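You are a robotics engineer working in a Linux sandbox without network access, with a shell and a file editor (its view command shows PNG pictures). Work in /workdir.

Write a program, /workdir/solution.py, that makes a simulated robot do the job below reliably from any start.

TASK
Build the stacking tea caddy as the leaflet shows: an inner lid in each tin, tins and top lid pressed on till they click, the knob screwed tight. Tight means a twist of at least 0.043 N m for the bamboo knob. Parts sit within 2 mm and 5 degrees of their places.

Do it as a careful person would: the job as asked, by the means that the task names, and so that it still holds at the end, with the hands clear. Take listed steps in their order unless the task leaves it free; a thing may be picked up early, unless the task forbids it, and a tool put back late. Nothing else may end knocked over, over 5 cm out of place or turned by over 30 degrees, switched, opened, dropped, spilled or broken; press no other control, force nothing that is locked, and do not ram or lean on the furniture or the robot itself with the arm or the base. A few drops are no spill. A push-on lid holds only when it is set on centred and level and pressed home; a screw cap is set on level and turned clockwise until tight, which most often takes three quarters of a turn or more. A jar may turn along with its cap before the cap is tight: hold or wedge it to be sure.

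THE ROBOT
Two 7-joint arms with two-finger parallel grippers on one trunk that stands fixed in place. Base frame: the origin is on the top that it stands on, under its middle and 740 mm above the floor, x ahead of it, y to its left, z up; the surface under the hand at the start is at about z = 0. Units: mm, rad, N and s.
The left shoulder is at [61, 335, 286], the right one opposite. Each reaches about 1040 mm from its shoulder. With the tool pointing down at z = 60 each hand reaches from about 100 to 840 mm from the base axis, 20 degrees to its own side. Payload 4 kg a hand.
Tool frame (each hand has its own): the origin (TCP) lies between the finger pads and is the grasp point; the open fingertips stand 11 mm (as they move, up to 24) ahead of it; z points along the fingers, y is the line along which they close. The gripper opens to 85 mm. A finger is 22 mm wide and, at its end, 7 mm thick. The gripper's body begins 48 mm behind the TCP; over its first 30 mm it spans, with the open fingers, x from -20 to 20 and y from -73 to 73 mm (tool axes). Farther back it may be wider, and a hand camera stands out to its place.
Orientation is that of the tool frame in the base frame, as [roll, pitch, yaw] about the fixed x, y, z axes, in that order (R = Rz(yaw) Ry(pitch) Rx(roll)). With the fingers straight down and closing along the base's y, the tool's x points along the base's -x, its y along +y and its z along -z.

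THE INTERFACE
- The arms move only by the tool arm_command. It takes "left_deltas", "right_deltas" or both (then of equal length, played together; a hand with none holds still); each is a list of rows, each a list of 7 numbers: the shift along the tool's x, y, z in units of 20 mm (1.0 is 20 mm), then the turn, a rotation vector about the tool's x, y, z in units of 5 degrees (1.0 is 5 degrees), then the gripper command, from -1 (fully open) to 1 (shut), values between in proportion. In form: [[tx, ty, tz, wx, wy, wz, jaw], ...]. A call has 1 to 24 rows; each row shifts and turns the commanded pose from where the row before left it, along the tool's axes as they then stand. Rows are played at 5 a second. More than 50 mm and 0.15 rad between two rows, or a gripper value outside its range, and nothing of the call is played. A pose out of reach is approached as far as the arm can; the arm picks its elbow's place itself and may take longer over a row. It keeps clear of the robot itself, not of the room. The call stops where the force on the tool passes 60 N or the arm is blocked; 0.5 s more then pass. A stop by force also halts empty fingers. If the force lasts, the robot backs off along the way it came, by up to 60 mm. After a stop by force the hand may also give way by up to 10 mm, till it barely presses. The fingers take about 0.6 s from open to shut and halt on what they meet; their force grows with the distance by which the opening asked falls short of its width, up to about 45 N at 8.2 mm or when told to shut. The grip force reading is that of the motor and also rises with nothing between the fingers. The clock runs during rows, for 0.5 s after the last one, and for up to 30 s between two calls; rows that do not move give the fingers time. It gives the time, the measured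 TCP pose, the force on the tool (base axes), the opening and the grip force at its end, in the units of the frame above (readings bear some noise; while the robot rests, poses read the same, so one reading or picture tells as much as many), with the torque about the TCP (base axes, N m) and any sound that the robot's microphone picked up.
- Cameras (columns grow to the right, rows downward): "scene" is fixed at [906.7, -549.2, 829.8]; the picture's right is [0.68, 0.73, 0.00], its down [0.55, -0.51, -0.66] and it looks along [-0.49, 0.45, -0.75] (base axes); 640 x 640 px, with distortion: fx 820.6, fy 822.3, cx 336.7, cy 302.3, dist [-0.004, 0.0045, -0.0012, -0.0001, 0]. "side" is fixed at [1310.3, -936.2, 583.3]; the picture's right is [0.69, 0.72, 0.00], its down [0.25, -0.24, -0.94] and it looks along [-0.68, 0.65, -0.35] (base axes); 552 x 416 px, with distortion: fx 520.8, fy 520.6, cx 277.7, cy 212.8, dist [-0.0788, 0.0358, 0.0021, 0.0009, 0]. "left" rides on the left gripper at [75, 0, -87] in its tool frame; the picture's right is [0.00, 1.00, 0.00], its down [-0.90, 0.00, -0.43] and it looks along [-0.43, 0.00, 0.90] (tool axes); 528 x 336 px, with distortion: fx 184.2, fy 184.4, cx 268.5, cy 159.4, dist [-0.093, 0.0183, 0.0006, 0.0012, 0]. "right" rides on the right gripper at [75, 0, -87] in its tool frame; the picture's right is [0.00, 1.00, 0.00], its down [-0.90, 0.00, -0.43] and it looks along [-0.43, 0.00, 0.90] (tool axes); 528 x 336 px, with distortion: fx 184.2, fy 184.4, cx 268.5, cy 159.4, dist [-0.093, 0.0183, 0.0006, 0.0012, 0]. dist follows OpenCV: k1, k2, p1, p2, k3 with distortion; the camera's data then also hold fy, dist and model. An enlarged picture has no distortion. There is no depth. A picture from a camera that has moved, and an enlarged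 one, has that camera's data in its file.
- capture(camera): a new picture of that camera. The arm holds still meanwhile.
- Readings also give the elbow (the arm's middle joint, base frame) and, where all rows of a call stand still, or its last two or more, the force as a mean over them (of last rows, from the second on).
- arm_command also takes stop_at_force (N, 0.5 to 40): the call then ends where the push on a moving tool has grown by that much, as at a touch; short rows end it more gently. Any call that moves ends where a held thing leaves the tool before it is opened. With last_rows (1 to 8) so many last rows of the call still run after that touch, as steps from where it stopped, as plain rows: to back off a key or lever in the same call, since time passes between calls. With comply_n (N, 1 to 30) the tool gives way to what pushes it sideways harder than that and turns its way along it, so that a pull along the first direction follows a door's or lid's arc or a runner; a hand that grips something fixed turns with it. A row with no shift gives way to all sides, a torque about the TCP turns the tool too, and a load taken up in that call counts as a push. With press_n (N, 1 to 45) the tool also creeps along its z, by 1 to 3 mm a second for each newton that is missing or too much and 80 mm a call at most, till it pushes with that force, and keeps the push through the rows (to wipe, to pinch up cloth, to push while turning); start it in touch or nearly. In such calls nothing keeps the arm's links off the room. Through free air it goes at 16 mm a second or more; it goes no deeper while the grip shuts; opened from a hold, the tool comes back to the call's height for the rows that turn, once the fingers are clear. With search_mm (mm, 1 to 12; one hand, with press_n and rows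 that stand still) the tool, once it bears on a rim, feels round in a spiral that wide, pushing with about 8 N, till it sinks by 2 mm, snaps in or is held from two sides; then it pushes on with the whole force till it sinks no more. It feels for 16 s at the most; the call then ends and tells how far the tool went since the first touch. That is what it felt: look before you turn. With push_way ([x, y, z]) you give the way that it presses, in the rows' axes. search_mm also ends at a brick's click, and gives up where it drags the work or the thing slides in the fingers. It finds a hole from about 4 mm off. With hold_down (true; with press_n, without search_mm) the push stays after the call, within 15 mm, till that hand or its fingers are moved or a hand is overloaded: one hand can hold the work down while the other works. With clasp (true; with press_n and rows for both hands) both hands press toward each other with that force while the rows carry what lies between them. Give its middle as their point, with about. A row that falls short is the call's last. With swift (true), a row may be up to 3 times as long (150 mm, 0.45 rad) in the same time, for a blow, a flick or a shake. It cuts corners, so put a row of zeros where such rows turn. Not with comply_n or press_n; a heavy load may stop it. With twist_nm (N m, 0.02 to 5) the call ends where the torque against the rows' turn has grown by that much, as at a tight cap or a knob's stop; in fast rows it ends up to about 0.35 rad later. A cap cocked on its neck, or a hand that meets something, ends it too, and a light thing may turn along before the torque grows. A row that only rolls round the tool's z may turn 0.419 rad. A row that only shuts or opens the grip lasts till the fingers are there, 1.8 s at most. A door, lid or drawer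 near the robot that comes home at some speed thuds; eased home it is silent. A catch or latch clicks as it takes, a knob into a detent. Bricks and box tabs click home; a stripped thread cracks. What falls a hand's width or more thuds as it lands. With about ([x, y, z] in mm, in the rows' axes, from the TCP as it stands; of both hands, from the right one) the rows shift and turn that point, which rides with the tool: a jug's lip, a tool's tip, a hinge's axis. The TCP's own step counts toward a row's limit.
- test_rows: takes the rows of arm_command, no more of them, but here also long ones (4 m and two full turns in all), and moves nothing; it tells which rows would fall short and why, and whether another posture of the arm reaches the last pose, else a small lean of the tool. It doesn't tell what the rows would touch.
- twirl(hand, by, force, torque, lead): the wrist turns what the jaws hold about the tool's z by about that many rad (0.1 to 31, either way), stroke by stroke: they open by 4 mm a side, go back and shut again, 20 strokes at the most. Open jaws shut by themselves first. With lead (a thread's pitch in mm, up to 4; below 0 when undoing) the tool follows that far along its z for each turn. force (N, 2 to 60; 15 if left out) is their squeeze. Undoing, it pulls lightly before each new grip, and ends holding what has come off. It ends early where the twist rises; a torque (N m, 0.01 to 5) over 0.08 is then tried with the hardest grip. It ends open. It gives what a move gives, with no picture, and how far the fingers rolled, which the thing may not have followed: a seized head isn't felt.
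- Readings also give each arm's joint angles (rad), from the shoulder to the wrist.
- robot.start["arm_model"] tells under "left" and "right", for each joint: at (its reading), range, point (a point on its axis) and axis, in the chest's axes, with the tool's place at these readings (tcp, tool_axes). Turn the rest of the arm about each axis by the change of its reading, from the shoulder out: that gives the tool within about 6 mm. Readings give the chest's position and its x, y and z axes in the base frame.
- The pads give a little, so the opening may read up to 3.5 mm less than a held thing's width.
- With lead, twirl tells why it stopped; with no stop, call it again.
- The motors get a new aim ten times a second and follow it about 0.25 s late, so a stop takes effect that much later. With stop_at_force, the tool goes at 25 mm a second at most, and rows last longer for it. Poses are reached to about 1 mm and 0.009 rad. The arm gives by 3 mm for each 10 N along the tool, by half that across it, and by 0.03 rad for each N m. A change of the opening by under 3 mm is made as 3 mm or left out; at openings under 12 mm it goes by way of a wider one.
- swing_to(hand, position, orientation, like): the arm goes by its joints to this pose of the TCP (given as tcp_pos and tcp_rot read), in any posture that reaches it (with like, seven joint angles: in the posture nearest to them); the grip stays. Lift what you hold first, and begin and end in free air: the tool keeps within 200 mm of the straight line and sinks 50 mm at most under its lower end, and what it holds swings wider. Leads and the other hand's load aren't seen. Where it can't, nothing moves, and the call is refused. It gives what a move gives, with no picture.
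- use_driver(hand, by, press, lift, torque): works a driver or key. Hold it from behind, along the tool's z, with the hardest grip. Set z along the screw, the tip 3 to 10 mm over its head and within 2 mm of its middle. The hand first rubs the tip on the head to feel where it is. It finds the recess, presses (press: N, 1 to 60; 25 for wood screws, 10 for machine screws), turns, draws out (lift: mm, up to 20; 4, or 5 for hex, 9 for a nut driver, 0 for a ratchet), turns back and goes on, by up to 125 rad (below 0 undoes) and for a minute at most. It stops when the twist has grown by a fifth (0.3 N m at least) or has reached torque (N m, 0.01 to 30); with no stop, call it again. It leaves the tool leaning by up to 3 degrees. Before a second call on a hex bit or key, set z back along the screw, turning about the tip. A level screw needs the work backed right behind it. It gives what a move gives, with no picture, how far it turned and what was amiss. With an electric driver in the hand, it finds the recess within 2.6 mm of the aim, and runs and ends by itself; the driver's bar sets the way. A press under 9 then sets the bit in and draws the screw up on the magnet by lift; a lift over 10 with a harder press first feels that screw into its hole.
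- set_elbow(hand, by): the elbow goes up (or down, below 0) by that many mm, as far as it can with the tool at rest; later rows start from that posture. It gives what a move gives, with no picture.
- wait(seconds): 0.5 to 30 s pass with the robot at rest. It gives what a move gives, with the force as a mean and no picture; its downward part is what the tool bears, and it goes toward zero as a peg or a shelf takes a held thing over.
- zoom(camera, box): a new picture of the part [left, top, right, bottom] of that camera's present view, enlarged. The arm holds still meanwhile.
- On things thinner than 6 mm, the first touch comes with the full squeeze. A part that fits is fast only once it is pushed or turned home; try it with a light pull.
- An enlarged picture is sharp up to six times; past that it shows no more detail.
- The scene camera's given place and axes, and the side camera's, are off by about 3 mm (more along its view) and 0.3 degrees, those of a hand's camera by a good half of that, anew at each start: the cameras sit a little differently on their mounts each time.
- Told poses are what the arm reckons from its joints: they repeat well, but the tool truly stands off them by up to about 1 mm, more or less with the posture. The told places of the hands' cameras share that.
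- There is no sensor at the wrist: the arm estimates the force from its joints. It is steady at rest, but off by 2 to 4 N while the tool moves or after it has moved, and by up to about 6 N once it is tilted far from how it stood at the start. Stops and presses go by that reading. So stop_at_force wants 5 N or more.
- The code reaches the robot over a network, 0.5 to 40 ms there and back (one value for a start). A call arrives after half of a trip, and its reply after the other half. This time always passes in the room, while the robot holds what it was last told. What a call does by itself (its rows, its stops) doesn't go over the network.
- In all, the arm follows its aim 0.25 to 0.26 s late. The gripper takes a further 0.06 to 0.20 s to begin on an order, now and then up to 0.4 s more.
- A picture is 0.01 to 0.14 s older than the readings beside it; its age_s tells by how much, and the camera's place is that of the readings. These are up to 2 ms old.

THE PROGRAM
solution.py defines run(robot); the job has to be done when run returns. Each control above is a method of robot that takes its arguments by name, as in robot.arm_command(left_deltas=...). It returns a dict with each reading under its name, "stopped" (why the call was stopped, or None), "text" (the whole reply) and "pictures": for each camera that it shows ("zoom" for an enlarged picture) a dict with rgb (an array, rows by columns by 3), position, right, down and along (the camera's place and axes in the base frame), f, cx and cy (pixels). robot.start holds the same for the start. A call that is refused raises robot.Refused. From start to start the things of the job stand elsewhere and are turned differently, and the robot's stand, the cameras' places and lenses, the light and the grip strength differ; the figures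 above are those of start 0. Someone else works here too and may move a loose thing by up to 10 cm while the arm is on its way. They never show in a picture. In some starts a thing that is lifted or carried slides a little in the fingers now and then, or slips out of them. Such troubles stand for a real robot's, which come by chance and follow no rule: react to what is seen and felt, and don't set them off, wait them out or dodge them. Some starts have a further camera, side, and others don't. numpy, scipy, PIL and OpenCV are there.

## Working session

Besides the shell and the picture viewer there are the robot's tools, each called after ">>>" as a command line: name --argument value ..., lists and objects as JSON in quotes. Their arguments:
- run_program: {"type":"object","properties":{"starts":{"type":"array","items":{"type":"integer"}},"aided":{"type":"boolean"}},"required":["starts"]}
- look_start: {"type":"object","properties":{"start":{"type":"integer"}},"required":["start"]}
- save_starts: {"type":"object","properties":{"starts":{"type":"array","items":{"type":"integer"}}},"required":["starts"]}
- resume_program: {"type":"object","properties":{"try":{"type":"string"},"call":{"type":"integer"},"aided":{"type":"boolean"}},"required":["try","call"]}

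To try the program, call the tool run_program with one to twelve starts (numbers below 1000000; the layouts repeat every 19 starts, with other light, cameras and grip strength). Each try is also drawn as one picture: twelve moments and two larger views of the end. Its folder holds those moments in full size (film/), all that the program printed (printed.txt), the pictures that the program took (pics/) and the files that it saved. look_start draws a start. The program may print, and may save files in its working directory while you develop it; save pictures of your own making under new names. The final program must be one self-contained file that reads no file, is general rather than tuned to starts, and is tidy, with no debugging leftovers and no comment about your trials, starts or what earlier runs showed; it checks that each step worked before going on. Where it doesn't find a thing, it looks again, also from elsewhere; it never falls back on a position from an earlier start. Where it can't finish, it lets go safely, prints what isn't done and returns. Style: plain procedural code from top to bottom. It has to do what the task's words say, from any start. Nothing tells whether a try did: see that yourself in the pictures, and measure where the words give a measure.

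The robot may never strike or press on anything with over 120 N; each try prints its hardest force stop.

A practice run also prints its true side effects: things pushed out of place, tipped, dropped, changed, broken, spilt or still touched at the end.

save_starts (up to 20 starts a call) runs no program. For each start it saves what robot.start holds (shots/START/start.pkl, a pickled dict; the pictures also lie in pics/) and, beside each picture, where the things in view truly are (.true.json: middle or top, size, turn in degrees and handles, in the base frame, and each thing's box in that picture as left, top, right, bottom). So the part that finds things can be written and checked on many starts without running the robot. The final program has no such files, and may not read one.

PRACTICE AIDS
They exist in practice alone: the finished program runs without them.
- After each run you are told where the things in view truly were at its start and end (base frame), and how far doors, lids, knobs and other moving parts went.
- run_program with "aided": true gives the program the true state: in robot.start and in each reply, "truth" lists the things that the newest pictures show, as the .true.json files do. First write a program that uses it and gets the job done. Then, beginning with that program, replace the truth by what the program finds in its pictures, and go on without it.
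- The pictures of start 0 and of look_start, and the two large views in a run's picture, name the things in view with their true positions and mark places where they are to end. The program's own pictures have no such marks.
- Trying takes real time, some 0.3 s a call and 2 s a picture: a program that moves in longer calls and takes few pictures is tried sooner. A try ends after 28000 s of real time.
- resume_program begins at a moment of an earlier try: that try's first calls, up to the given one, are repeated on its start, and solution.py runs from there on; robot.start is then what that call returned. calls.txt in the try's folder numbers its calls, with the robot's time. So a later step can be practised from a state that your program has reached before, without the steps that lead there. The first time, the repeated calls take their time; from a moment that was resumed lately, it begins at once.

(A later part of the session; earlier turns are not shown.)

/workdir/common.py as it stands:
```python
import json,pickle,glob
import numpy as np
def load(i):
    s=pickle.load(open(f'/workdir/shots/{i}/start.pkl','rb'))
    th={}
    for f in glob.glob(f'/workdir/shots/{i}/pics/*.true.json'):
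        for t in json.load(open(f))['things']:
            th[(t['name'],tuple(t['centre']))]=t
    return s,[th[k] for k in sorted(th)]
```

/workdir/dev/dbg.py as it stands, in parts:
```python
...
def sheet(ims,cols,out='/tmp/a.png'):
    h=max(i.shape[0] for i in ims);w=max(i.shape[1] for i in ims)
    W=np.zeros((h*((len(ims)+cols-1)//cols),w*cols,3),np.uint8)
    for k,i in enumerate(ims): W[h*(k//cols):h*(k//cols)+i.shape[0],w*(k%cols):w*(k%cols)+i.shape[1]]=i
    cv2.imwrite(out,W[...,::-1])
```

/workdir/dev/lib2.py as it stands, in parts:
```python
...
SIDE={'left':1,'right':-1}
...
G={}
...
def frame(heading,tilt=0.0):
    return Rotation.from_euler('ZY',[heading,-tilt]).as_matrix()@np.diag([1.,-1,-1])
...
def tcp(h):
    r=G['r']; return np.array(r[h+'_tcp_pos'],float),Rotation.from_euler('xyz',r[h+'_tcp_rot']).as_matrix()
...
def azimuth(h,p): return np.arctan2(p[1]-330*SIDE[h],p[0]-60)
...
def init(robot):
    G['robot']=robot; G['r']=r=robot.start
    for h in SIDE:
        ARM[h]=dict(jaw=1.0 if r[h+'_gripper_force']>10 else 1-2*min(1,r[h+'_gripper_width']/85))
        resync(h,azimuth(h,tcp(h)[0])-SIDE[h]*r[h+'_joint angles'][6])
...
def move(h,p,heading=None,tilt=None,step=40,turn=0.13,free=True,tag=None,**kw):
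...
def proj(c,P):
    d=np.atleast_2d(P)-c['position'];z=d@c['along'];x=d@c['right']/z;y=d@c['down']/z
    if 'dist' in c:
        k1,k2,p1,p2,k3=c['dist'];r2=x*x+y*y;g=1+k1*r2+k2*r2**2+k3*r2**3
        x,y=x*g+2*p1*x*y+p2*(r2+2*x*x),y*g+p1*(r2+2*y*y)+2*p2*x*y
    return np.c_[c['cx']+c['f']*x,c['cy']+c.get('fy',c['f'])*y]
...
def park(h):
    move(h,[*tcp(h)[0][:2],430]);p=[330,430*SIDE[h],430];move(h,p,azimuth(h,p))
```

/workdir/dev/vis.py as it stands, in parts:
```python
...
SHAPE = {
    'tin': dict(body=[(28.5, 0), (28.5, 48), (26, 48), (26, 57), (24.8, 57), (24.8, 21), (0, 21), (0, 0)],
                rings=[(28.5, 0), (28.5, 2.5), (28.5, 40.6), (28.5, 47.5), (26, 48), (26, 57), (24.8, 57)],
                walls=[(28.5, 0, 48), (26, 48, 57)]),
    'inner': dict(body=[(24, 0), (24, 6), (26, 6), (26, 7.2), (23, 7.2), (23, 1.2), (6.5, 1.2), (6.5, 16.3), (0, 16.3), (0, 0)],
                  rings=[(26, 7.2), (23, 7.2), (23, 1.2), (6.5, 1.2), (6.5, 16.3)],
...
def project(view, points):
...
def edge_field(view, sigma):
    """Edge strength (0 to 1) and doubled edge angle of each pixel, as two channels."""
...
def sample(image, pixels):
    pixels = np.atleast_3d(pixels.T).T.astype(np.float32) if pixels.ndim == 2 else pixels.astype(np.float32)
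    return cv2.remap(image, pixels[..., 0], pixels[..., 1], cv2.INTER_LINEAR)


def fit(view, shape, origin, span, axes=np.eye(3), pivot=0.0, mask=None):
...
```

View /tmp/a.png

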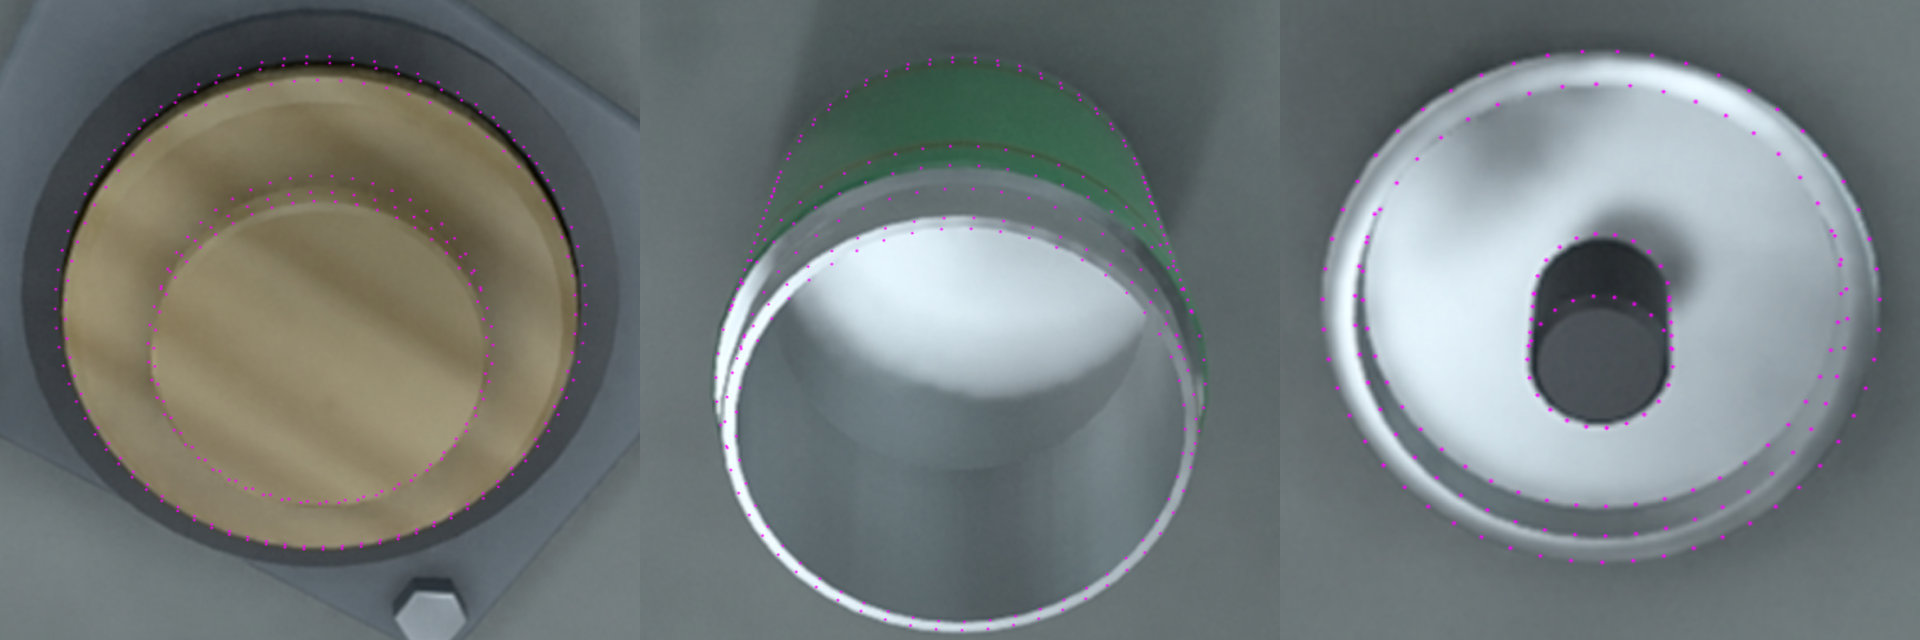

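```bash
cd /workdir; cat > dev/e12.py <<'EOF'
def zoomh(h,P,rad):
    c=dict(G['cam'][h]); p,R=tcp(h)
    for k in ('right','down','along'): c[k]=R@c[k]
    c['position']=p+R@c['position']
    P=np.array(P,float); u=proj(c,P)[0]; s=rad*c['f']/((P-c['position'])@c['along'])
    box=[int(max(0,u[0]-s)),int(max(0,u[1]-s)),int(min(528,u[0]+s)),int(min(336,u[1]+s))]
    z=G['robot'].zoom(camera=h,box=box)['pictures']['zoom']
    return dict(z,tcp=p,R=R,box=box)
def mounts(robot):
    G['cam']={}
    for h in SIDE:
        c=dict(robot.start['pictures'][h]); p,R=tcp(h)
        for k in ('right','down','along'): c[k]=R.T@np.array(c[k])
        c['position']=R.T@(np.array(c['position'])-p); G['cam'][h]=c
def run(robot):
    init(robot); mounts(robot); park('left'); h='right'; out=[]
    print({k:v for k,v in G['cam'][h].items() if k!='rgb'})
    move(h,[420,-100,320],azimuth(h,[420,-100]))
    done=set()
    for t in robot.start['truth']:
        n=t['name']; k='tin' if 'red' in n else 'inner' if 'inner' in n else 'top' if 'top' in n else 'knob' if 'knob' in n else 'foot' if 'foot' in n else None
        xy=np.array(t['centre'][:2])
        if k is None or k in done or not 330<np.hypot(xy[0]-60,xy[1]+330)<620: continue
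        done.add(k); c=np.r_[xy,t['centre'][2]]; az=azimuth(h,xy)
        for dh,tl,back,off in ((-1.6,0,75,0),(0,0,75,0),(0,0,75,-60),(0,0,180,-75),(1.6,0,75,0),(1.6,-0.45,100,0),(0,-0.45,110,0),(-1.6,-0.45,100,0)):
            R=frame(az+dh,tl)
            p=c-R[:,2]*back+R[:,0]*off
            if p[1]>110 and tl: continue
            move(h,p,az+dh,tl)
            v=zoomh(h,c,dict(tin=50,inner=34,top=40,knob=24,foot=56)[k]); out.append((k,t,v)); print(k,v['rgb'].shape,v['box'],round(v['f']))
        move(h,[*xy,160],az,0)
    pickle.dump(out,open('geo.pkl','wb'))
EOF
cat dev/lib2.py dev/e12.py > solution.py; python3 - <<'EOF'
import common,numpy as np
for i in (1,12,15,3,4):
    s,T=common.load(i); print(i,[(t['name'][:5],t['centre'][:2],int(np.hypot(t['centre'][0]-60,t['centre'][1]+330))) for t in T])
s,T=common.load(14); print([t for t in T if 'knob' in t['name'] or 'leaf' in t['name']])
EOF
```

```text
1 [('bambo', [470.0, -50.0], 496), ('bambo', [677.0, -258.0], 621), ('blue ', [257.0, -177.0], 249), ('green', [686.0, -144.0], 653), ('inner', [211.0, 12.0], 373), ('inner', [316.0, -81.0], 357), ('inner', [553.0, 86.0], 645), ('leafl', [453.0, 277.0], 723), ('red s', [413.0, 99.0], 555), ('top l', [508.0, -192.0], 468)]
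12 [('bambo', [470.0, -50.0], 496), ('bambo', [585.0, -148.0], 555), ('blue ', [124.0, -58.0], 279), ('green', [607.0, 91.0], 690), ('inner', [266.0, -153.0], 271), ('inner', [362.0, 20.0], 462), ('inner', [615.0, 2.0], 646), ('leafl', [411.0, 311.0], 730), ('red s', [310.0, 138.0], 530), ('top l', [672.0, -117.0], 648)]
15 [('bambo', [470.0, -50.0], 496), ('bambo', [662.0, -220.0], 611), ('blue ', [168.0, -166.0], 196), ('green', [533.0, -218.0], 486), ('inner', [254.0, -48.0], 342), ('inner', [346.0, -34.0], 411), ('inner', [604.0, -90.0], 594), ('leafl', [433.0, 269.0], 705), ('red s', [389.0, -191.0], 357), ('top l', [417.0, 67.0], 533)]
3 [('bambo', [520.0, -50.0], 538), ('bambo', [749.0, -94.0], 728), ('blue ', [235.0, 71.0], 437), ('green', [548.0, -176.0], 511), ('inner', [395.0, -134.0], 388), ('inner', [406.0, -33.0], 455), ('inner', [680.0, -129.0], 651), ('leafl', [506.0, 266.0], 744), ('red s', [418.0, 81.0], 545), ('top l', [676.0, -41.0], 680)]
4 [('bambo', [430.0, 50.0], 530), ('bambo', [357.0, -66.0], 397), ('blue ', [645.0, -60.0], 644), ('green', [214.0, -140.0], 244), ('inner', [248.0, -19.0], 363), ('inner', [565.0, 109.0], 669), ('inner', [666.0, 147.0], 771), ('leafl', [511.0, -269.0], 455), ('red s', [505.0, -74.0], 513), ('top l', [281.0, 106.0], 488)]
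[{'name': 'bamboo knob', 'centre': [591.0, 4.0, 14.0], 'size': [28.0, 28.0, 25.0], 'yaw': 139.0, 'tilt': 90, 'foot_top_z': [-4.0, 32.0], 'box': [198, 175, 212, 188]}, {'name': 'leaflet', 'centre': [697.0, 235.0, 20.0], 'size': [420.0, 193.0, 265.0], 'yaw': 11.0, 'tilt': 120, 'foot_top_z': [-130.0, 170.0], 'box': [225, 127, 362, 296]}]
```

```bash
cd /workdir; sed -i 's/p\[1\]>110 and tl/(p-R[:,2]*110+R[:,0]*105)[1]>170 and tl/' dev/e12.py; cat dev/lib2.py dev/e12.py > solution.py
```

```text
(no output)
```

>>> run_program --starts '[15]' --aided true

```text
start 15: the program crashed; ended at 93 s after 65 calls; force stops 0; side effects: none; picture: runs/022_start15/film.png
truly, at the start (base frame, mm): inner lid middle [346.0, -34.0, 8.0], turned 151.0 degrees; inner lid middle [254.0, -48.0, 8.0], turned 41.0 degrees; inner lid middle [604.0, -90.0, 8.0], turned 152.0 degrees; green stacking tin middle [533.0, -218.0, 29.0], turned 61.0 degrees; red stacking tin middle [389.0, -191.0, 29.0], turned 64.0 degrees; blue stacking tin middle [168.0, -166.0, 29.0], turned 179.0 degrees; top lid middle [417.0, 67.0, 17.0], turned 120.0 degrees; bamboo knob middle [662.0, -220.0, 13.0], turned 2.0 degrees; leaflet middle [433.0, 269.0, 133.0], turned -3.0 degrees; bamboo caddy foot middle [470.0, -50.0, 19.0], turned 0.0 degrees
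truly, at the end (base frame, mm): inner lid middle [346.0, -34.0, 8.0], turned 151.0 degrees; inner lid middle [254.0, -48.0, 8.0], turned 41.0 degrees; inner lid middle [604.0, -90.0, 8.0], turned 152.0 degrees; green stacking tin middle [533.0, -218.0, 29.0], turned 61.0 degrees; red stacking tin middle [389.0, -191.0, 29.0], turned 64.0 degrees; blue stacking tin middle [168.0, -166.0, 29.0], turned 179.0 degrees; top lid middle [417.0, 67.0, 17.0], turned 120.0 degrees; bamboo knob middle [662.0, -220.0, 13.0], turned 2.0 degrees; bamboo caddy foot middle [470.0, -50.0, 19.0], turned 0.0 degrees; leaflet middle [433.0, 269.0, 133.0], turned -3.0 degrees

inner (335, 528, 3) [237, 113, 297, 173] 1022
inner (335, 528, 3) [236, 116, 299, 178] 989
tin (335, 528, 3) [216, 104, 319, 208] 584
tin (335, 528, 3) [216, 105, 319, 208] 590
tin (335, 528, 3) [207, 31, 328, 152] 480
tin (335, 528, 3) [229, 35, 305, 111] 754
tin (335, 528, 3) [217, 105, 320, 209] 585
tin (335, 528, 3) [221, 101, 313, 192] 669
tin (335, 528, 3) [223, 100, 311, 188] 691
tin (335, 528, 3) [221, 101, 313, 192] 669
top (335, 528, 3) [226, 114, 310, 198] 728
top (335, 528, 3) [226, 115, 309, 198] 737
top (335, 528, 3) [219, 43, 316, 139] 609
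top (335, 528, 3) [236, 42, 297, 103] 942
top (335, 528, 3) [227, 116, 309, 199] 736
top (335, 528, 3) [231, 110, 304, 183] 837
knob (335, 528, 3) [242, 131, 292, 181] 1230
knob (335, 528, 3) [243, 131, 293, 181] 1230
knob (335, 528, 3) [238, 62, 296, 120] 1015
knob (335, 528, 3) [249, 54, 286, 91] 1560
knob (335, 528, 3) [243, 132, 293, 181] 1256
knob (335, 528, 3) [245, 125, 289, 169] 1396
Traceback (most recent call last):
  File "solution.py", line 161, in run
    move(h,p,az+dh,tl)
    ~~~~^^^^^^^^^^^^^^
  File "solution.py", line 51, in move
    r=play(h,rows_along(h,[(p,heading,tilt)],step,turn),**kw)
  File "solution.py", line 45, in play
    if 'out of reach' in r['text']: raise Trouble(r['text'])
                                    ^^^^^^^^^^^^^^^^^^^^^^^^
<run_path>.Trouble: clock: 93.3
left_tcp_pos: [330.0, 429.8, 430.6]
left_tcp_rot: [-3.138, -0.002, 0.352]
left_force: [0.0, -0.3, 1.3]
left_wrist_torque: [0.17, 0.06, 0.01]
left_gripper_width: 85.1
left_gripper_force: 0.0
left_joint angles: [-0.316, -0.061, 0.035, 1.522, 0.007, 1.679, -0.002]
left_elbow: [34.0, 327.2, 706.1]
right_tcp_pos: [677.7, -192.5, 107.1]
right_tcp_rot: [3.138, 0.449, 1.067]
right_force: [0.4, 0.1, -0.4]
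right_wrist_torque: [-0.05, 0.13, -0.01]
right_gripper_width: 85.1
right_gripper_force: 0.0
right_joint angles: [0.353, 1.426, -0.417, 0.038, 0.731, 2.011, 0.787]
right_elbow: [453.1, -192.1, 349.2]
right hand out of reach, approached as far as the arm can: row 7 (row 7: joint 4, 6 at its end (1 is at the shoulder); short by 5.0 mm and 0.122 rad)
right joints allow a turn about the tool's z of: [3.84, -2.269]
chest position: [0.1, -0.0, 285.8]
chest axes: [[1.0, 0.0, 0.0], [0.0, 1.0, 0.0], [0.0, 0.0, 1.0]]
```

```bash
cd /workdir; sed -i 's/            move(h,p,az+dh,tl)/            if np.hypot(*((p-309*R[:,2])[:2]-[60,-330]))>690: continue\n            move(h,p,az+dh,tl)/; s/; print(k,v\[.rgb.\].shape.*$//' dev/e12.py; cat dev/lib2.py dev/e12.py > solution.py; tail -12 solution.py
```

```text
        xy=np.array(t['centre'][:2])
        if k is None or k in done or not 330<np.hypot(xy[0]-60,xy[1]+330)<620: continue
        done.add(k); c=np.r_[xy,t['centre'][2]]; az=azimuth(h,xy)
        for dh,tl,back,off in ((-1.6,0,75,0),(0,0,75,0),(0,0,75,-60),(0,0,180,-75),(1.6,0,75,0),(1.6,-0.45,100,0),(0,-0.45,110,0),(-1.6,-0.45,100,0)):
            R=frame(az+dh,tl)
            p=c-R[:,2]*back+R[:,0]*off
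            if (p-R[:,2]*110+R[:,0]*105)[1]>170 and tl: continue
            if np.hypot(*((p-309*R[:,2])[:2]-[60,-330]))>690: continue
            move(h,p,az+dh,tl)
            v=zoomh(h,c,dict(tin=50,inner=34,top=40,knob=24,foot=56)[k]); out.append((k,t,v))
        move(h,[*xy,160],az,0)
    pickle.dump(out,open('geo.pkl','wb'))
```

>>> run_program --starts '[15]' --aided true

```text
start 15: the program crashed; ended at 96 s after 65 calls; force stops 0; side effects: none; picture: runs/023_start15/film.png
truly, at the start (base frame, mm): inner lid middle [346.0, -34.0, 8.0], turned 151.0 degrees; inner lid middle [254.0, -48.0, 8.0], turned 41.0 degrees; inner lid middle [604.0, -90.0, 8.0], turned 152.0 degrees; green stacking tin middle [533.0, -218.0, 29.0], turned 61.0 degrees; red stacking tin middle [389.0, -191.0, 29.0], turned 64.0 degrees; blue stacking tin middle [168.0, -166.0, 29.0], turned 179.0 degrees; top lid middle [417.0, 67.0, 17.0], turned 120.0 degrees; bamboo knob middle [662.0, -220.0, 13.0], turned 2.0 degrees; leaflet middle [433.0, 269.0, 133.0], turned -3.0 degrees; bamboo caddy foot middle [470.0, -50.0, 19.0], turned 0.0 degrees
truly, at the end (base frame, mm): inner lid middle [346.0, -34.0, 8.0], turned 151.0 degrees; inner lid middle [254.0, -48.0, 8.0], turned 41.0 degrees; inner lid middle [604.0, -90.0, 8.0], turned 152.0 degrees; green stacking tin middle [533.0, -218.0, 29.0], turned 61.0 degrees; red stacking tin middle [389.0, -191.0, 29.0], turned 64.0 degrees; blue stacking tin middle [168.0, -166.0, 29.0], turned 179.0 degrees; top lid middle [417.0, 67.0, 17.0], turned 120.0 degrees; bamboo knob middle [662.0, -220.0, 13.0], turned 2.0 degrees; bamboo caddy foot middle [470.0, -50.0, 19.0], turned 0.0 degrees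; leaflet middle [433.0, 269.0, 133.0], turned -3.0 degrees
{'position': array([ 74.53,  -0.01, -87.35]), 'right': array([-0.,  1., -0.]), 'down': array([-0.9 , -0.  , -0.43]), 'along': array([-0.43,  0.  ,  0.9 ]), 'f': 184.2, 'cx': 268.5, 'cy': 159.4, 'fy': 184.4, 'dist': array([-0.09,  0.02,  0.  ,  0.  ,  0.  ]), 'model': 'radial', 'age_s': 0.109}
Traceback (most recent call last):
  File "solution.py", line 162, in run
    move(h,p,az+dh,tl)
    ~~~~^^^^^^^^^^^^^^
  File "solution.py", line 51, in move
    r=play(h,rows_along(h,[(p,heading,tilt)],step,turn),**kw)
  File "solution.py", line 45, in play
    if 'out of reach' in r['text']: raise Trouble(r['text'])
                                    ^^^^^^^^^^^^^^^^^^^^^^^^
<run_path>.Trouble: clock: 96.5
left_tcp_pos: [330.6, 429.8, 430.4]
left_tcp_rot: [3.142, 0.0, 0.351]
left_force: [0.5, 0.3, 0.9]
left_wrist_torque: [-0.01, 0.2, -0.11]
left_gripper_width: 85.1
left_gripper_force: 0.1
left_joint angles: [-0.316, -0.059, 0.038, 1.52, 0.002, 1.679, 0.003]
left_elbow: [35.0, 328.0, 706.2]
right_tcp_pos: [657.1, -204.7, 102.7]
right_tcp_rot: [-3.14, 0.447, 0.754]
right_force: [0.9, -1.4, 1.9]
right_wrist_torque: [0.37, 0.03, -0.15]
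right_gripper_width: 85.1
right_gripper_force: 0.1
right_joint angles: [0.29, 1.419, -0.412, 0.07, 0.616, 2.059, 0.496]
right_elbow: [460.0, -217.0, 352.1]
right hand out of reach, approached as far as the arm can: row 9 (row 9: joint 6 at its end (1 is at the shoulder); short by 3.0 mm and 0.105 rad)
right joints allow a turn about the tool's z of: [3.491, -2.443]
chest position: [0.1, -0.0, 285.8]
chest axes: [[1.0, 0.0, 0.0], [0.0, 1.0, 0.0], [0.0, 0.0, 1.0]]
```

```bash
cd /workdir; sed -i 's/>690: continue/>(600 if tl else 700): continue/' dev/e12.py; cat dev/lib2.py dev/e12.py > solution.py
```

```text
(no output)
```

>>> run_program --starts '[15]' --aided true

```text
start 15: the program ran to its end; ended at 120 s after 79 calls; force stops 0; side effects: none; picture: runs/024_start15/film.png
truly, at the start (base frame, mm): inner lid middle [346.0, -34.0, 8.0], turned 151.0 degrees; inner lid middle [254.0, -48.0, 8.0], turned 41.0 degrees; inner lid middle [604.0, -90.0, 8.0], turned 152.0 degrees; green stacking tin middle [533.0, -218.0, 29.0], turned 61.0 degrees; red stacking tin middle [389.0, -191.0, 29.0], turned 64.0 degrees; blue stacking tin middle [168.0, -166.0, 29.0], turned 179.0 degrees; top lid middle [417.0, 67.0, 17.0], turned 120.0 degrees; bamboo knob middle [662.0, -220.0, 13.0], turned 2.0 degrees; leaflet middle [433.0, 269.0, 133.0], turned -3.0 degrees; bamboo caddy foot middle [470.0, -50.0, 19.0], turned 0.0 degrees
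truly, at the end (base frame, mm): inner lid middle [346.0, -34.0, 8.0], turned 151.0 degrees; inner lid middle [254.0, -48.0, 8.0], turned 41.0 degrees; inner lid middle [604.0, -90.0, 8.0], turned 152.0 degrees; green stacking tin middle [533.0, -218.0, 29.0], turned 61.0 degrees; red stacking tin middle [389.0, -191.0, 29.0], turned 64.0 degrees; blue stacking tin middle [168.0, -166.0, 29.0], turned 179.0 degrees; top lid middle [417.0, 67.0, 17.0], turned 120.0 degrees; bamboo knob middle [662.0, -220.0, 13.0], turned 2.0 degrees; bamboo caddy foot middle [470.0, -50.0, 19.0], turned 0.0 degrees; leaflet middle [433.0, 269.0, 133.0], turned -3.0 degrees
{'position': array([ 74.53,  -0.01, -87.35]), 'right': array([-0.,  1., -0.]), 'down': array([-0.9 , -0.  , -0.43]), 'along': array([-0.43,  0.  ,  0.9 ]), 'f': 184.2, 'cx': 268.5, 'cy': 159.4, 'fy': 184.4, 'dist': array([-0.09,  0.02,  0.  ,  0.  ,  0.  ]), 'model': 'radial', 'age_s': 0.109}
```

```bash
cd /workdir/dev; cat > t2.py <<'EOF'
import vis,dbg,numpy as np,pickle,cv2
np.set_printoptions(precision=2,suppress=True)
D=pickle.load(open('../runs/024_start15/geo.pkl','rb'))
E=[]
for k,t,v in D:
    P=np.r_[t['centre'][:2],0.]
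    s,o,A=vis.fit(v,k,P,[6,6,4]); 
    print(k,round(s,2),'world',o-P,'tool',(o-P)@v['R'],'dist',round(np.linalg.norm(o-v['position'])))
    if k in('tin','inner'): E.append((o-P)@v['R'])
e=np.median(E,0);print(e)
from matplotlib import cm
ims=[]
for kind,(rm,zm) in dict(tin=(32,60),inner=(30,20),top=(32,36),knob=(17,28),foot=(53,34)).items():
    rs=np.arange(1,rm,.2);zs=np.arange(-2,zm,.2);S=np.zeros((len(zs),len(rs)));n=0
    for k,t,v in D:
        if k!=kind: continue
        v=dict(v,position=v['position']-v['R']@e); P=np.r_[t['centre'][:2],0.]
        s,o,A=vis.fit(v,k,P,[2,2,0]); f=vis.edge_field(v,0.9)
        a0=np.arctan2(*(v['position']-o)[[1,0]]); a=a0+np.linspace(-1.7,1.7,40)
        for i,z in enumerate(zs):
            W=o+np.stack([rs[:,None]*np.cos(a),rs[:,None]*np.sin(a),np.full((len(rs),len(a)),z)],-1)
            u=vis.project(v,W);d=vis.project(v,W+np.c_[-np.sin(a),np.cos(a),0*a]*.2)-u;g=2*np.arctan2(d[...,1],d[...,0]);q=vis.sample(f,u)
            S[i]+=(q[...,0]*np.cos(g)+q[...,1]*np.sin(g)).mean(1)
        n+=1
    S/=n
    m=(S==cv2.dilate(S,np.ones((7,5))))&(S>0.22)
    print(kind,sorted([(round(rs[j],1),round(zs[i],1),round(S[i,j],2)) for i,j in zip(*np.nonzero(m))],key=lambda q:-q[2])[:14].__repr__().replace('np.float64',''))
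    im=(cm.inferno(np.clip(S[::-1]/0.7,0,1))[...,:3]*255).astype(np.uint8); im=cv2.resize(im,None,fx=2,fy=2)
    for r,z in vis.SHAPE[kind]['rings']: cv2.circle(im,(int((r-1)*10+1),int((zs[-1]-z)*10+1)),2,(0,255,255),-1)
    ims.append(im)
dbg.sheet(ims,3)
EOF
python3 t2.py
```

```text
inner 0.69 world [-0.79  2.5  -2.27] tool [-2.34 -1.19  2.27] dist 189
inner 0.65 world [-1.73 -1.51 -2.22] tool [-2.3  -0.19  2.21] dist 189
inner 0.69 world [-1.97 -0.37 -6.43] tool [-1.67 -1.17  6.42] dist 178
inner 0.75 world [-0.67 -0.85 -7.07] tool [-1.09  0.11  7.07] dist 282
inner 0.61 world [-0.16 -0.74  0.43] tool [-0.38 -0.66 -0.43] dist 186
inner 0.67 world [ 1.97 -1.97 -1.37] tool [-1.91 -0.12  2.44] dist 209
inner 0.59 world [-3.17 -1.79 -2.23] tool [-2.17 -1.03  3.53] dist 220
inner 0.6 world [-1.18  1.71 -0.51] tool [-1.62 -0.34  1.35] dist 210
tin 0.5 world [ 0.25  2.67 -1.35] tool [-2.4  -1.2   1.35] dist 207
tin 0.53 world [-2.82  0.16 -3.63] tool [-2.51 -1.26  3.64] dist 209
tin 0.79 world [-1.27  0.09 -2.2 ] tool [-1.14 -0.57  2.2 ] dist 194
tin 0.83 world [-0.62  0.17 -5.32] tool [-0.53 -0.39  5.32] dist 301
tin 0.52 world [ 0.78 -2.05 -2.05] tool [-2.19 -0.14  2.05] dist 208
tin 0.54 world [ 1.55 -2.61 -1.59] tool [-2.03  0.33  2.74] dist 226
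tin 0.58 world [-1.78  0.25 -0.6 ] tool [-1.12 -0.92  1.22] dist 233
tin 0.54 world [ 0.05  3.23 -1.11] tool [-2.22 -1.21  2.3 ] dist 225
top 0.52 world [-0.37  1.84 -1.03] tool [-1.54 -1.07  1.03] dist 197
top 0.49 world [-1.28 -0.62 -1.21] tool [-1.32 -0.54  1.2 ] dist 197
top 0.72 world [-2.05 -1.1   0.2 ] tool [-2.19 -0.79 -0.22] dist 182
top 0.58 world [-0.77 -0.45  2.23] tool [-0.85 -0.28 -2.23] dist 282
top 0.47 world [ 0.95 -1.11  0.43] tool [-1.44 -0.23 -0.43] dist 194
top 0.55 world [-1.21  2.56 -0.43] tool [-2.19 -1.01  1.54] dist 216
knob 0.61 world [1.47 2.66 0.68] tool [-2.42 -1.83 -0.68] dist 191
knob 0.63 world [-0.95  1.18 -0.8 ] tool [-0.72 -1.34  0.79] dist 191
knob 0.59 world [-1.1   1.18 -2.23] tool [-0.87 -1.36  2.23] dist 178
knob 0.57 world [-0.87  0.87  2.23] tool [-0.7  -1.01 -2.23] dist 277
knob 0.61 world [ 0.33 -0.86  0.68] tool [-0.91  0.14 -0.68] dist 189
foot 0.45 world [ 1.89 -0.54  3.21] tool [ 1.49 -1.3  -3.2 ] dist 193
foot 0.47 world [1.4  1.65 2.76] tool [ 2.08 -0.57 -2.77] dist 193
foot 0.38 world [-0.58 -0.25  1.54] tool [-0.62 -0.12 -1.54] dist 181
foot 0.41 world [-0.94 -0.17 -4.63] tool [-0.86 -0.39  4.63] dist 291
foot 0.49 world [ 0.17  0.16 -1.19] tool [0.03 0.23 1.19] dist 197
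foot 0.5 world [ 0.36 -0.81 -0.11] tool [-0.73 -0.18  0.48] dist 215
foot 0.49 world [0.54 0.97 0.63] tool [-0.75 -0.98 -0.34] dist 215
[-1.97 -0.62  2.28]Traceback (most recent call last):
  File "/workdir/dev/t2.py", line 11, in <module>
    from matplotlib import cm
ModuleNotFoundError: No module named 'matplotlib'
```

View /tmp/a.png

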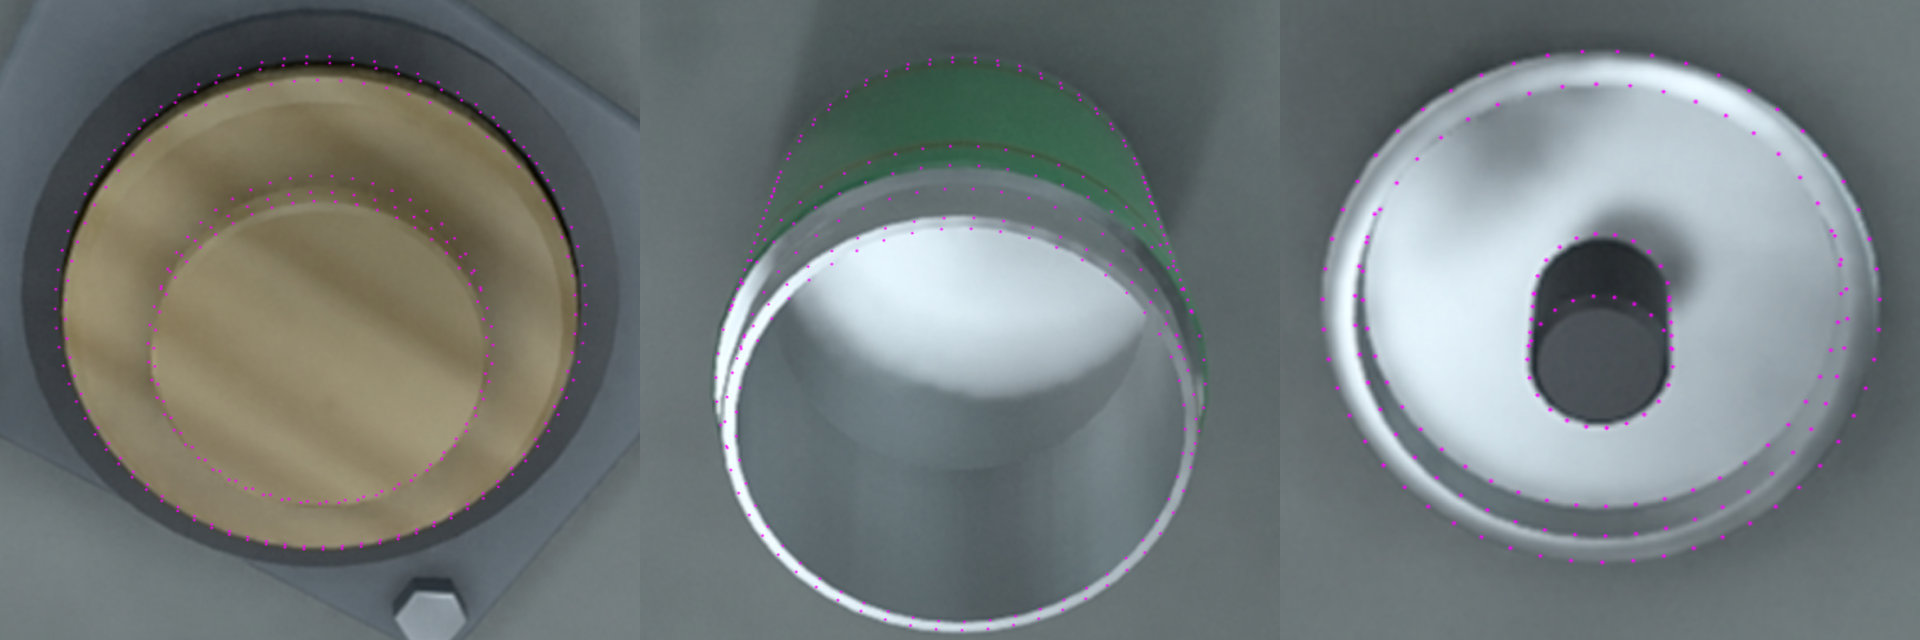

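```bash
cd /workdir/dev; cat > t3.py <<'EOF'
import vis,dbg,numpy as np,pickle,cv2
from scipy.optimize import least_squares
from scipy.spatial.transform import Rotation as Rot
np.set_printoptions(precision=2,suppress=True)
D=pickle.load(open('../runs/024_start15/geo.pkl','rb'))
# mount error from 2-dof fits at known height
kinds=['tin','inner','top','knob','foot']
obs=[]
for k,t,v in D:
    P=np.r_[t['centre'][:2],0.]
    s,o,A=vis.fit(v,k,P,[6,6,0]); obs.append(o+[0,0,dict(tin=48,inner=7,top=18,knob=17,foot=22)[k]])
def cam(v,m):
    Q=v['R']@Rot.from_rotvec(m[3:6]).as_matrix()@v['R'].T
    return dict(v,position=v['position']+v['R']@m[:3],right=Q@v['right'],down=Q@v['down'],along=Q@v['along'])
def res(x):
    r=[]
    for (k,t,v),o in zip(D,obs):
        i=kinds.index(k); c=np.r_[np.array(t['centre'][:2])+x[6+2*i:8+2*i],o[2]]
        r.append((vis.project(cam(v,x),c)-vis.project(v,o))*np.linalg.norm(o-v['position'])/v['f'])
    return np.r_[np.ravel(r),x[:3]*.1,x[3:6]*60,x[6:]*.2]
x=least_squares(res,np.zeros(16),loss='soft_l1',f_scale=.4).x; print(x[:3],np.degrees(x[3:6]),x[6:]); print(res(x)[:2*len(D)].reshape(-1,2).T)
np.save('mount.npy',x)
ims=[]
for kind,(rm,zm) in dict(tin=(32,60),inner=(30,20),top=(32,36),knob=(17,28),foot=(53,34)).items():
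    rs=np.arange(1,rm,.2);zs=np.arange(-2,zm,.2);S=np.zeros((len(zs),len(rs)));n=0
    for k,t,v in D:
        if k!=kind: continue
        v=cam(v,x); P=np.r_[t['centre'][:2],0.]
        s,o,A=vis.fit(v,k,P,[2,2,0]); f=vis.edge_field(v,0.9)
        a0=np.arctan2(*(v['position']-o)[[1,0]]); a=a0+np.linspace(-2.0,2.0,40)
        for i,z in enumerate(zs):
            W=o+np.stack([rs[:,None]*np.cos(a),rs[:,None]*np.sin(a),np.full((len(rs),len(a)),z)],-1)
            u=vis.project(v,W);d=vis.project(v,W+np.c_[-np.sin(a),np.cos(a),0*a]*.2)-u;g=2*np.arctan2(d[...,1],d[...,0]);q=vis.sample(f,u)
            S[i]+=(q[...,0]*np.cos(g)+q[...,1]*np.sin(g)).mean(1)
        n+=1
    S/=n
    m=(S==cv2.dilate(S,np.ones((9,5))))&(S>0.2)
    print(kind,sorted([(round(float(rs[j]),1),round(float(zs[i]),1),round(float(S[i,j]),2)) for i,j in zip(*np.nonzero(m))],key=lambda q:-q[2])[:14])
    im=cv2.applyColorMap((np.clip(S[::-1]/0.7,0,1)*255).astype(np.uint8),cv2.COLORMAP_INFERNO)[...,::-1]; im=cv2.resize(im,None,fx=2,fy=2)
    for r,z in vis.SHAPE[kind]['rings']: cv2.circle(im,(int((r-1)*10+1),int((zs[-1]-z)*10+1)),2,(0,255,255),-1)
    ims.append(im)
H=max(i.shape[0] for i in ims)
cv2.imwrite('/tmp/a.png',np.hstack([np.pad(i,((H-i.shape[0],0),(0,6),(0,0))) for i in ims])[...,::-1])
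EOF
python3 t3.py
```

```text
[ 1.51  0.55 -0.88] [ 0.02  0.01 -0.08] [ 0.42  0.31 -0.13  0.22  0.31  0.27  0.7   0.8   0.38  0.53]
[[ 0.24 -0.46 -0.12  0.66  0.23 -0.39  0.1  -0.31 -0.01  0.07 -0.09 -0.35
  -0.01 -0.17  0.16 -0.01  0.05 -0.16  0.34 -0.1  -0.01  0.03  0.44  0.02
   0.14 -0.12  0.13  0.16 -0.03 -0.34  0.15 -0.11  0.23 -0.2 ]
 [ 0.1  -0.12  0.34 -0.6   0.2   0.08  0.4   0.34 -0.33 -0.48  0.28 -0.16
  -0.09 -0.01  0.1  -0.04 -0.03 -0.02 -1.28  0.45 -0.36 -0.44 -0.83 -0.08
  -0.02 -0.05 -0.66  0.2   0.23  0.03 -0.04  1.26  0.45  0.56]]
tin [(28.0, 48.0, 0.7), (24.6, 57.0, 0.69), (25.8, 57.0, 0.64), (26.2, 48.0, 0.53), (29.0, 41.2, 0.49), (28.8, 42.4, 0.49), (25.8, 45.8, 0.48), (26.4, 39.6, 0.41), (27.0, 40.2, 0.41), (26.6, 54.0, 0.4), (28.8, 3.4, 0.38), (29.6, 7.2, 0.38), (30.0, 9.0, 0.35), (31.0, 10.6, 0.33)]
inner [(6.6, 2.2, 0.75), (25.6, 7.0, 0.67), (6.4, 15.6, 0.67), (23.0, 7.2, 0.62), (24.6, 5.6, 0.61), (24.4, 2.4, 0.6), (5.4, 16.6, 0.58), (23.0, 0.4, 0.57), (22.2, 2.6, 0.55), (23.2, -1.6, 0.54), (23.2, 4.4, 0.5), (23.8, 8.2, 0.47), (25.8, 1.8, 0.45), (6.6, 7.6, 0.43)]
top [(28.6, 21.0, 0.67), (3.0, 23.6, 0.65), (2.0, 33.2, 0.64), (26.6, 23.2, 0.6), (28.6, 3.0, 0.42), (29.8, 8.6, 0.41), (3.2, 28.6, 0.41), (3.2, 31.6, 0.39), (28.2, 6.6, 0.37), (27.4, 16.4, 0.35), (27.8, 27.4, 0.35), (30.2, 5.2, 0.34), (29.6, 12.0, 0.34), (30.4, 2.4, 0.3)]
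knob [(14.0, 21.8, 0.62), (11.0, 25.0, 0.47), (14.4, 12.0, 0.41), (14.8, 5.0, 0.21), (14.8, 7.2, 0.21), (11.8, 4.6, 0.2)]
foot [(42.0, 19.4, 0.82), (43.6, 14.8, 0.71), (43.2, 16.6, 0.69), (50.0, 14.4, 0.55), (26.2, 30.6, 0.48), (38.8, 22.6, 0.43), (25.2, 31.6, 0.43), (40.8, 25.0, 0.41), (44.0, 6.0, 0.39), (44.8, 7.0, 0.39), (40.6, 10.6, 0.37), (26.0, 22.2, 0.37), (40.2, 28.4, 0.37), (45.8, -0.2, 0.36)]
```

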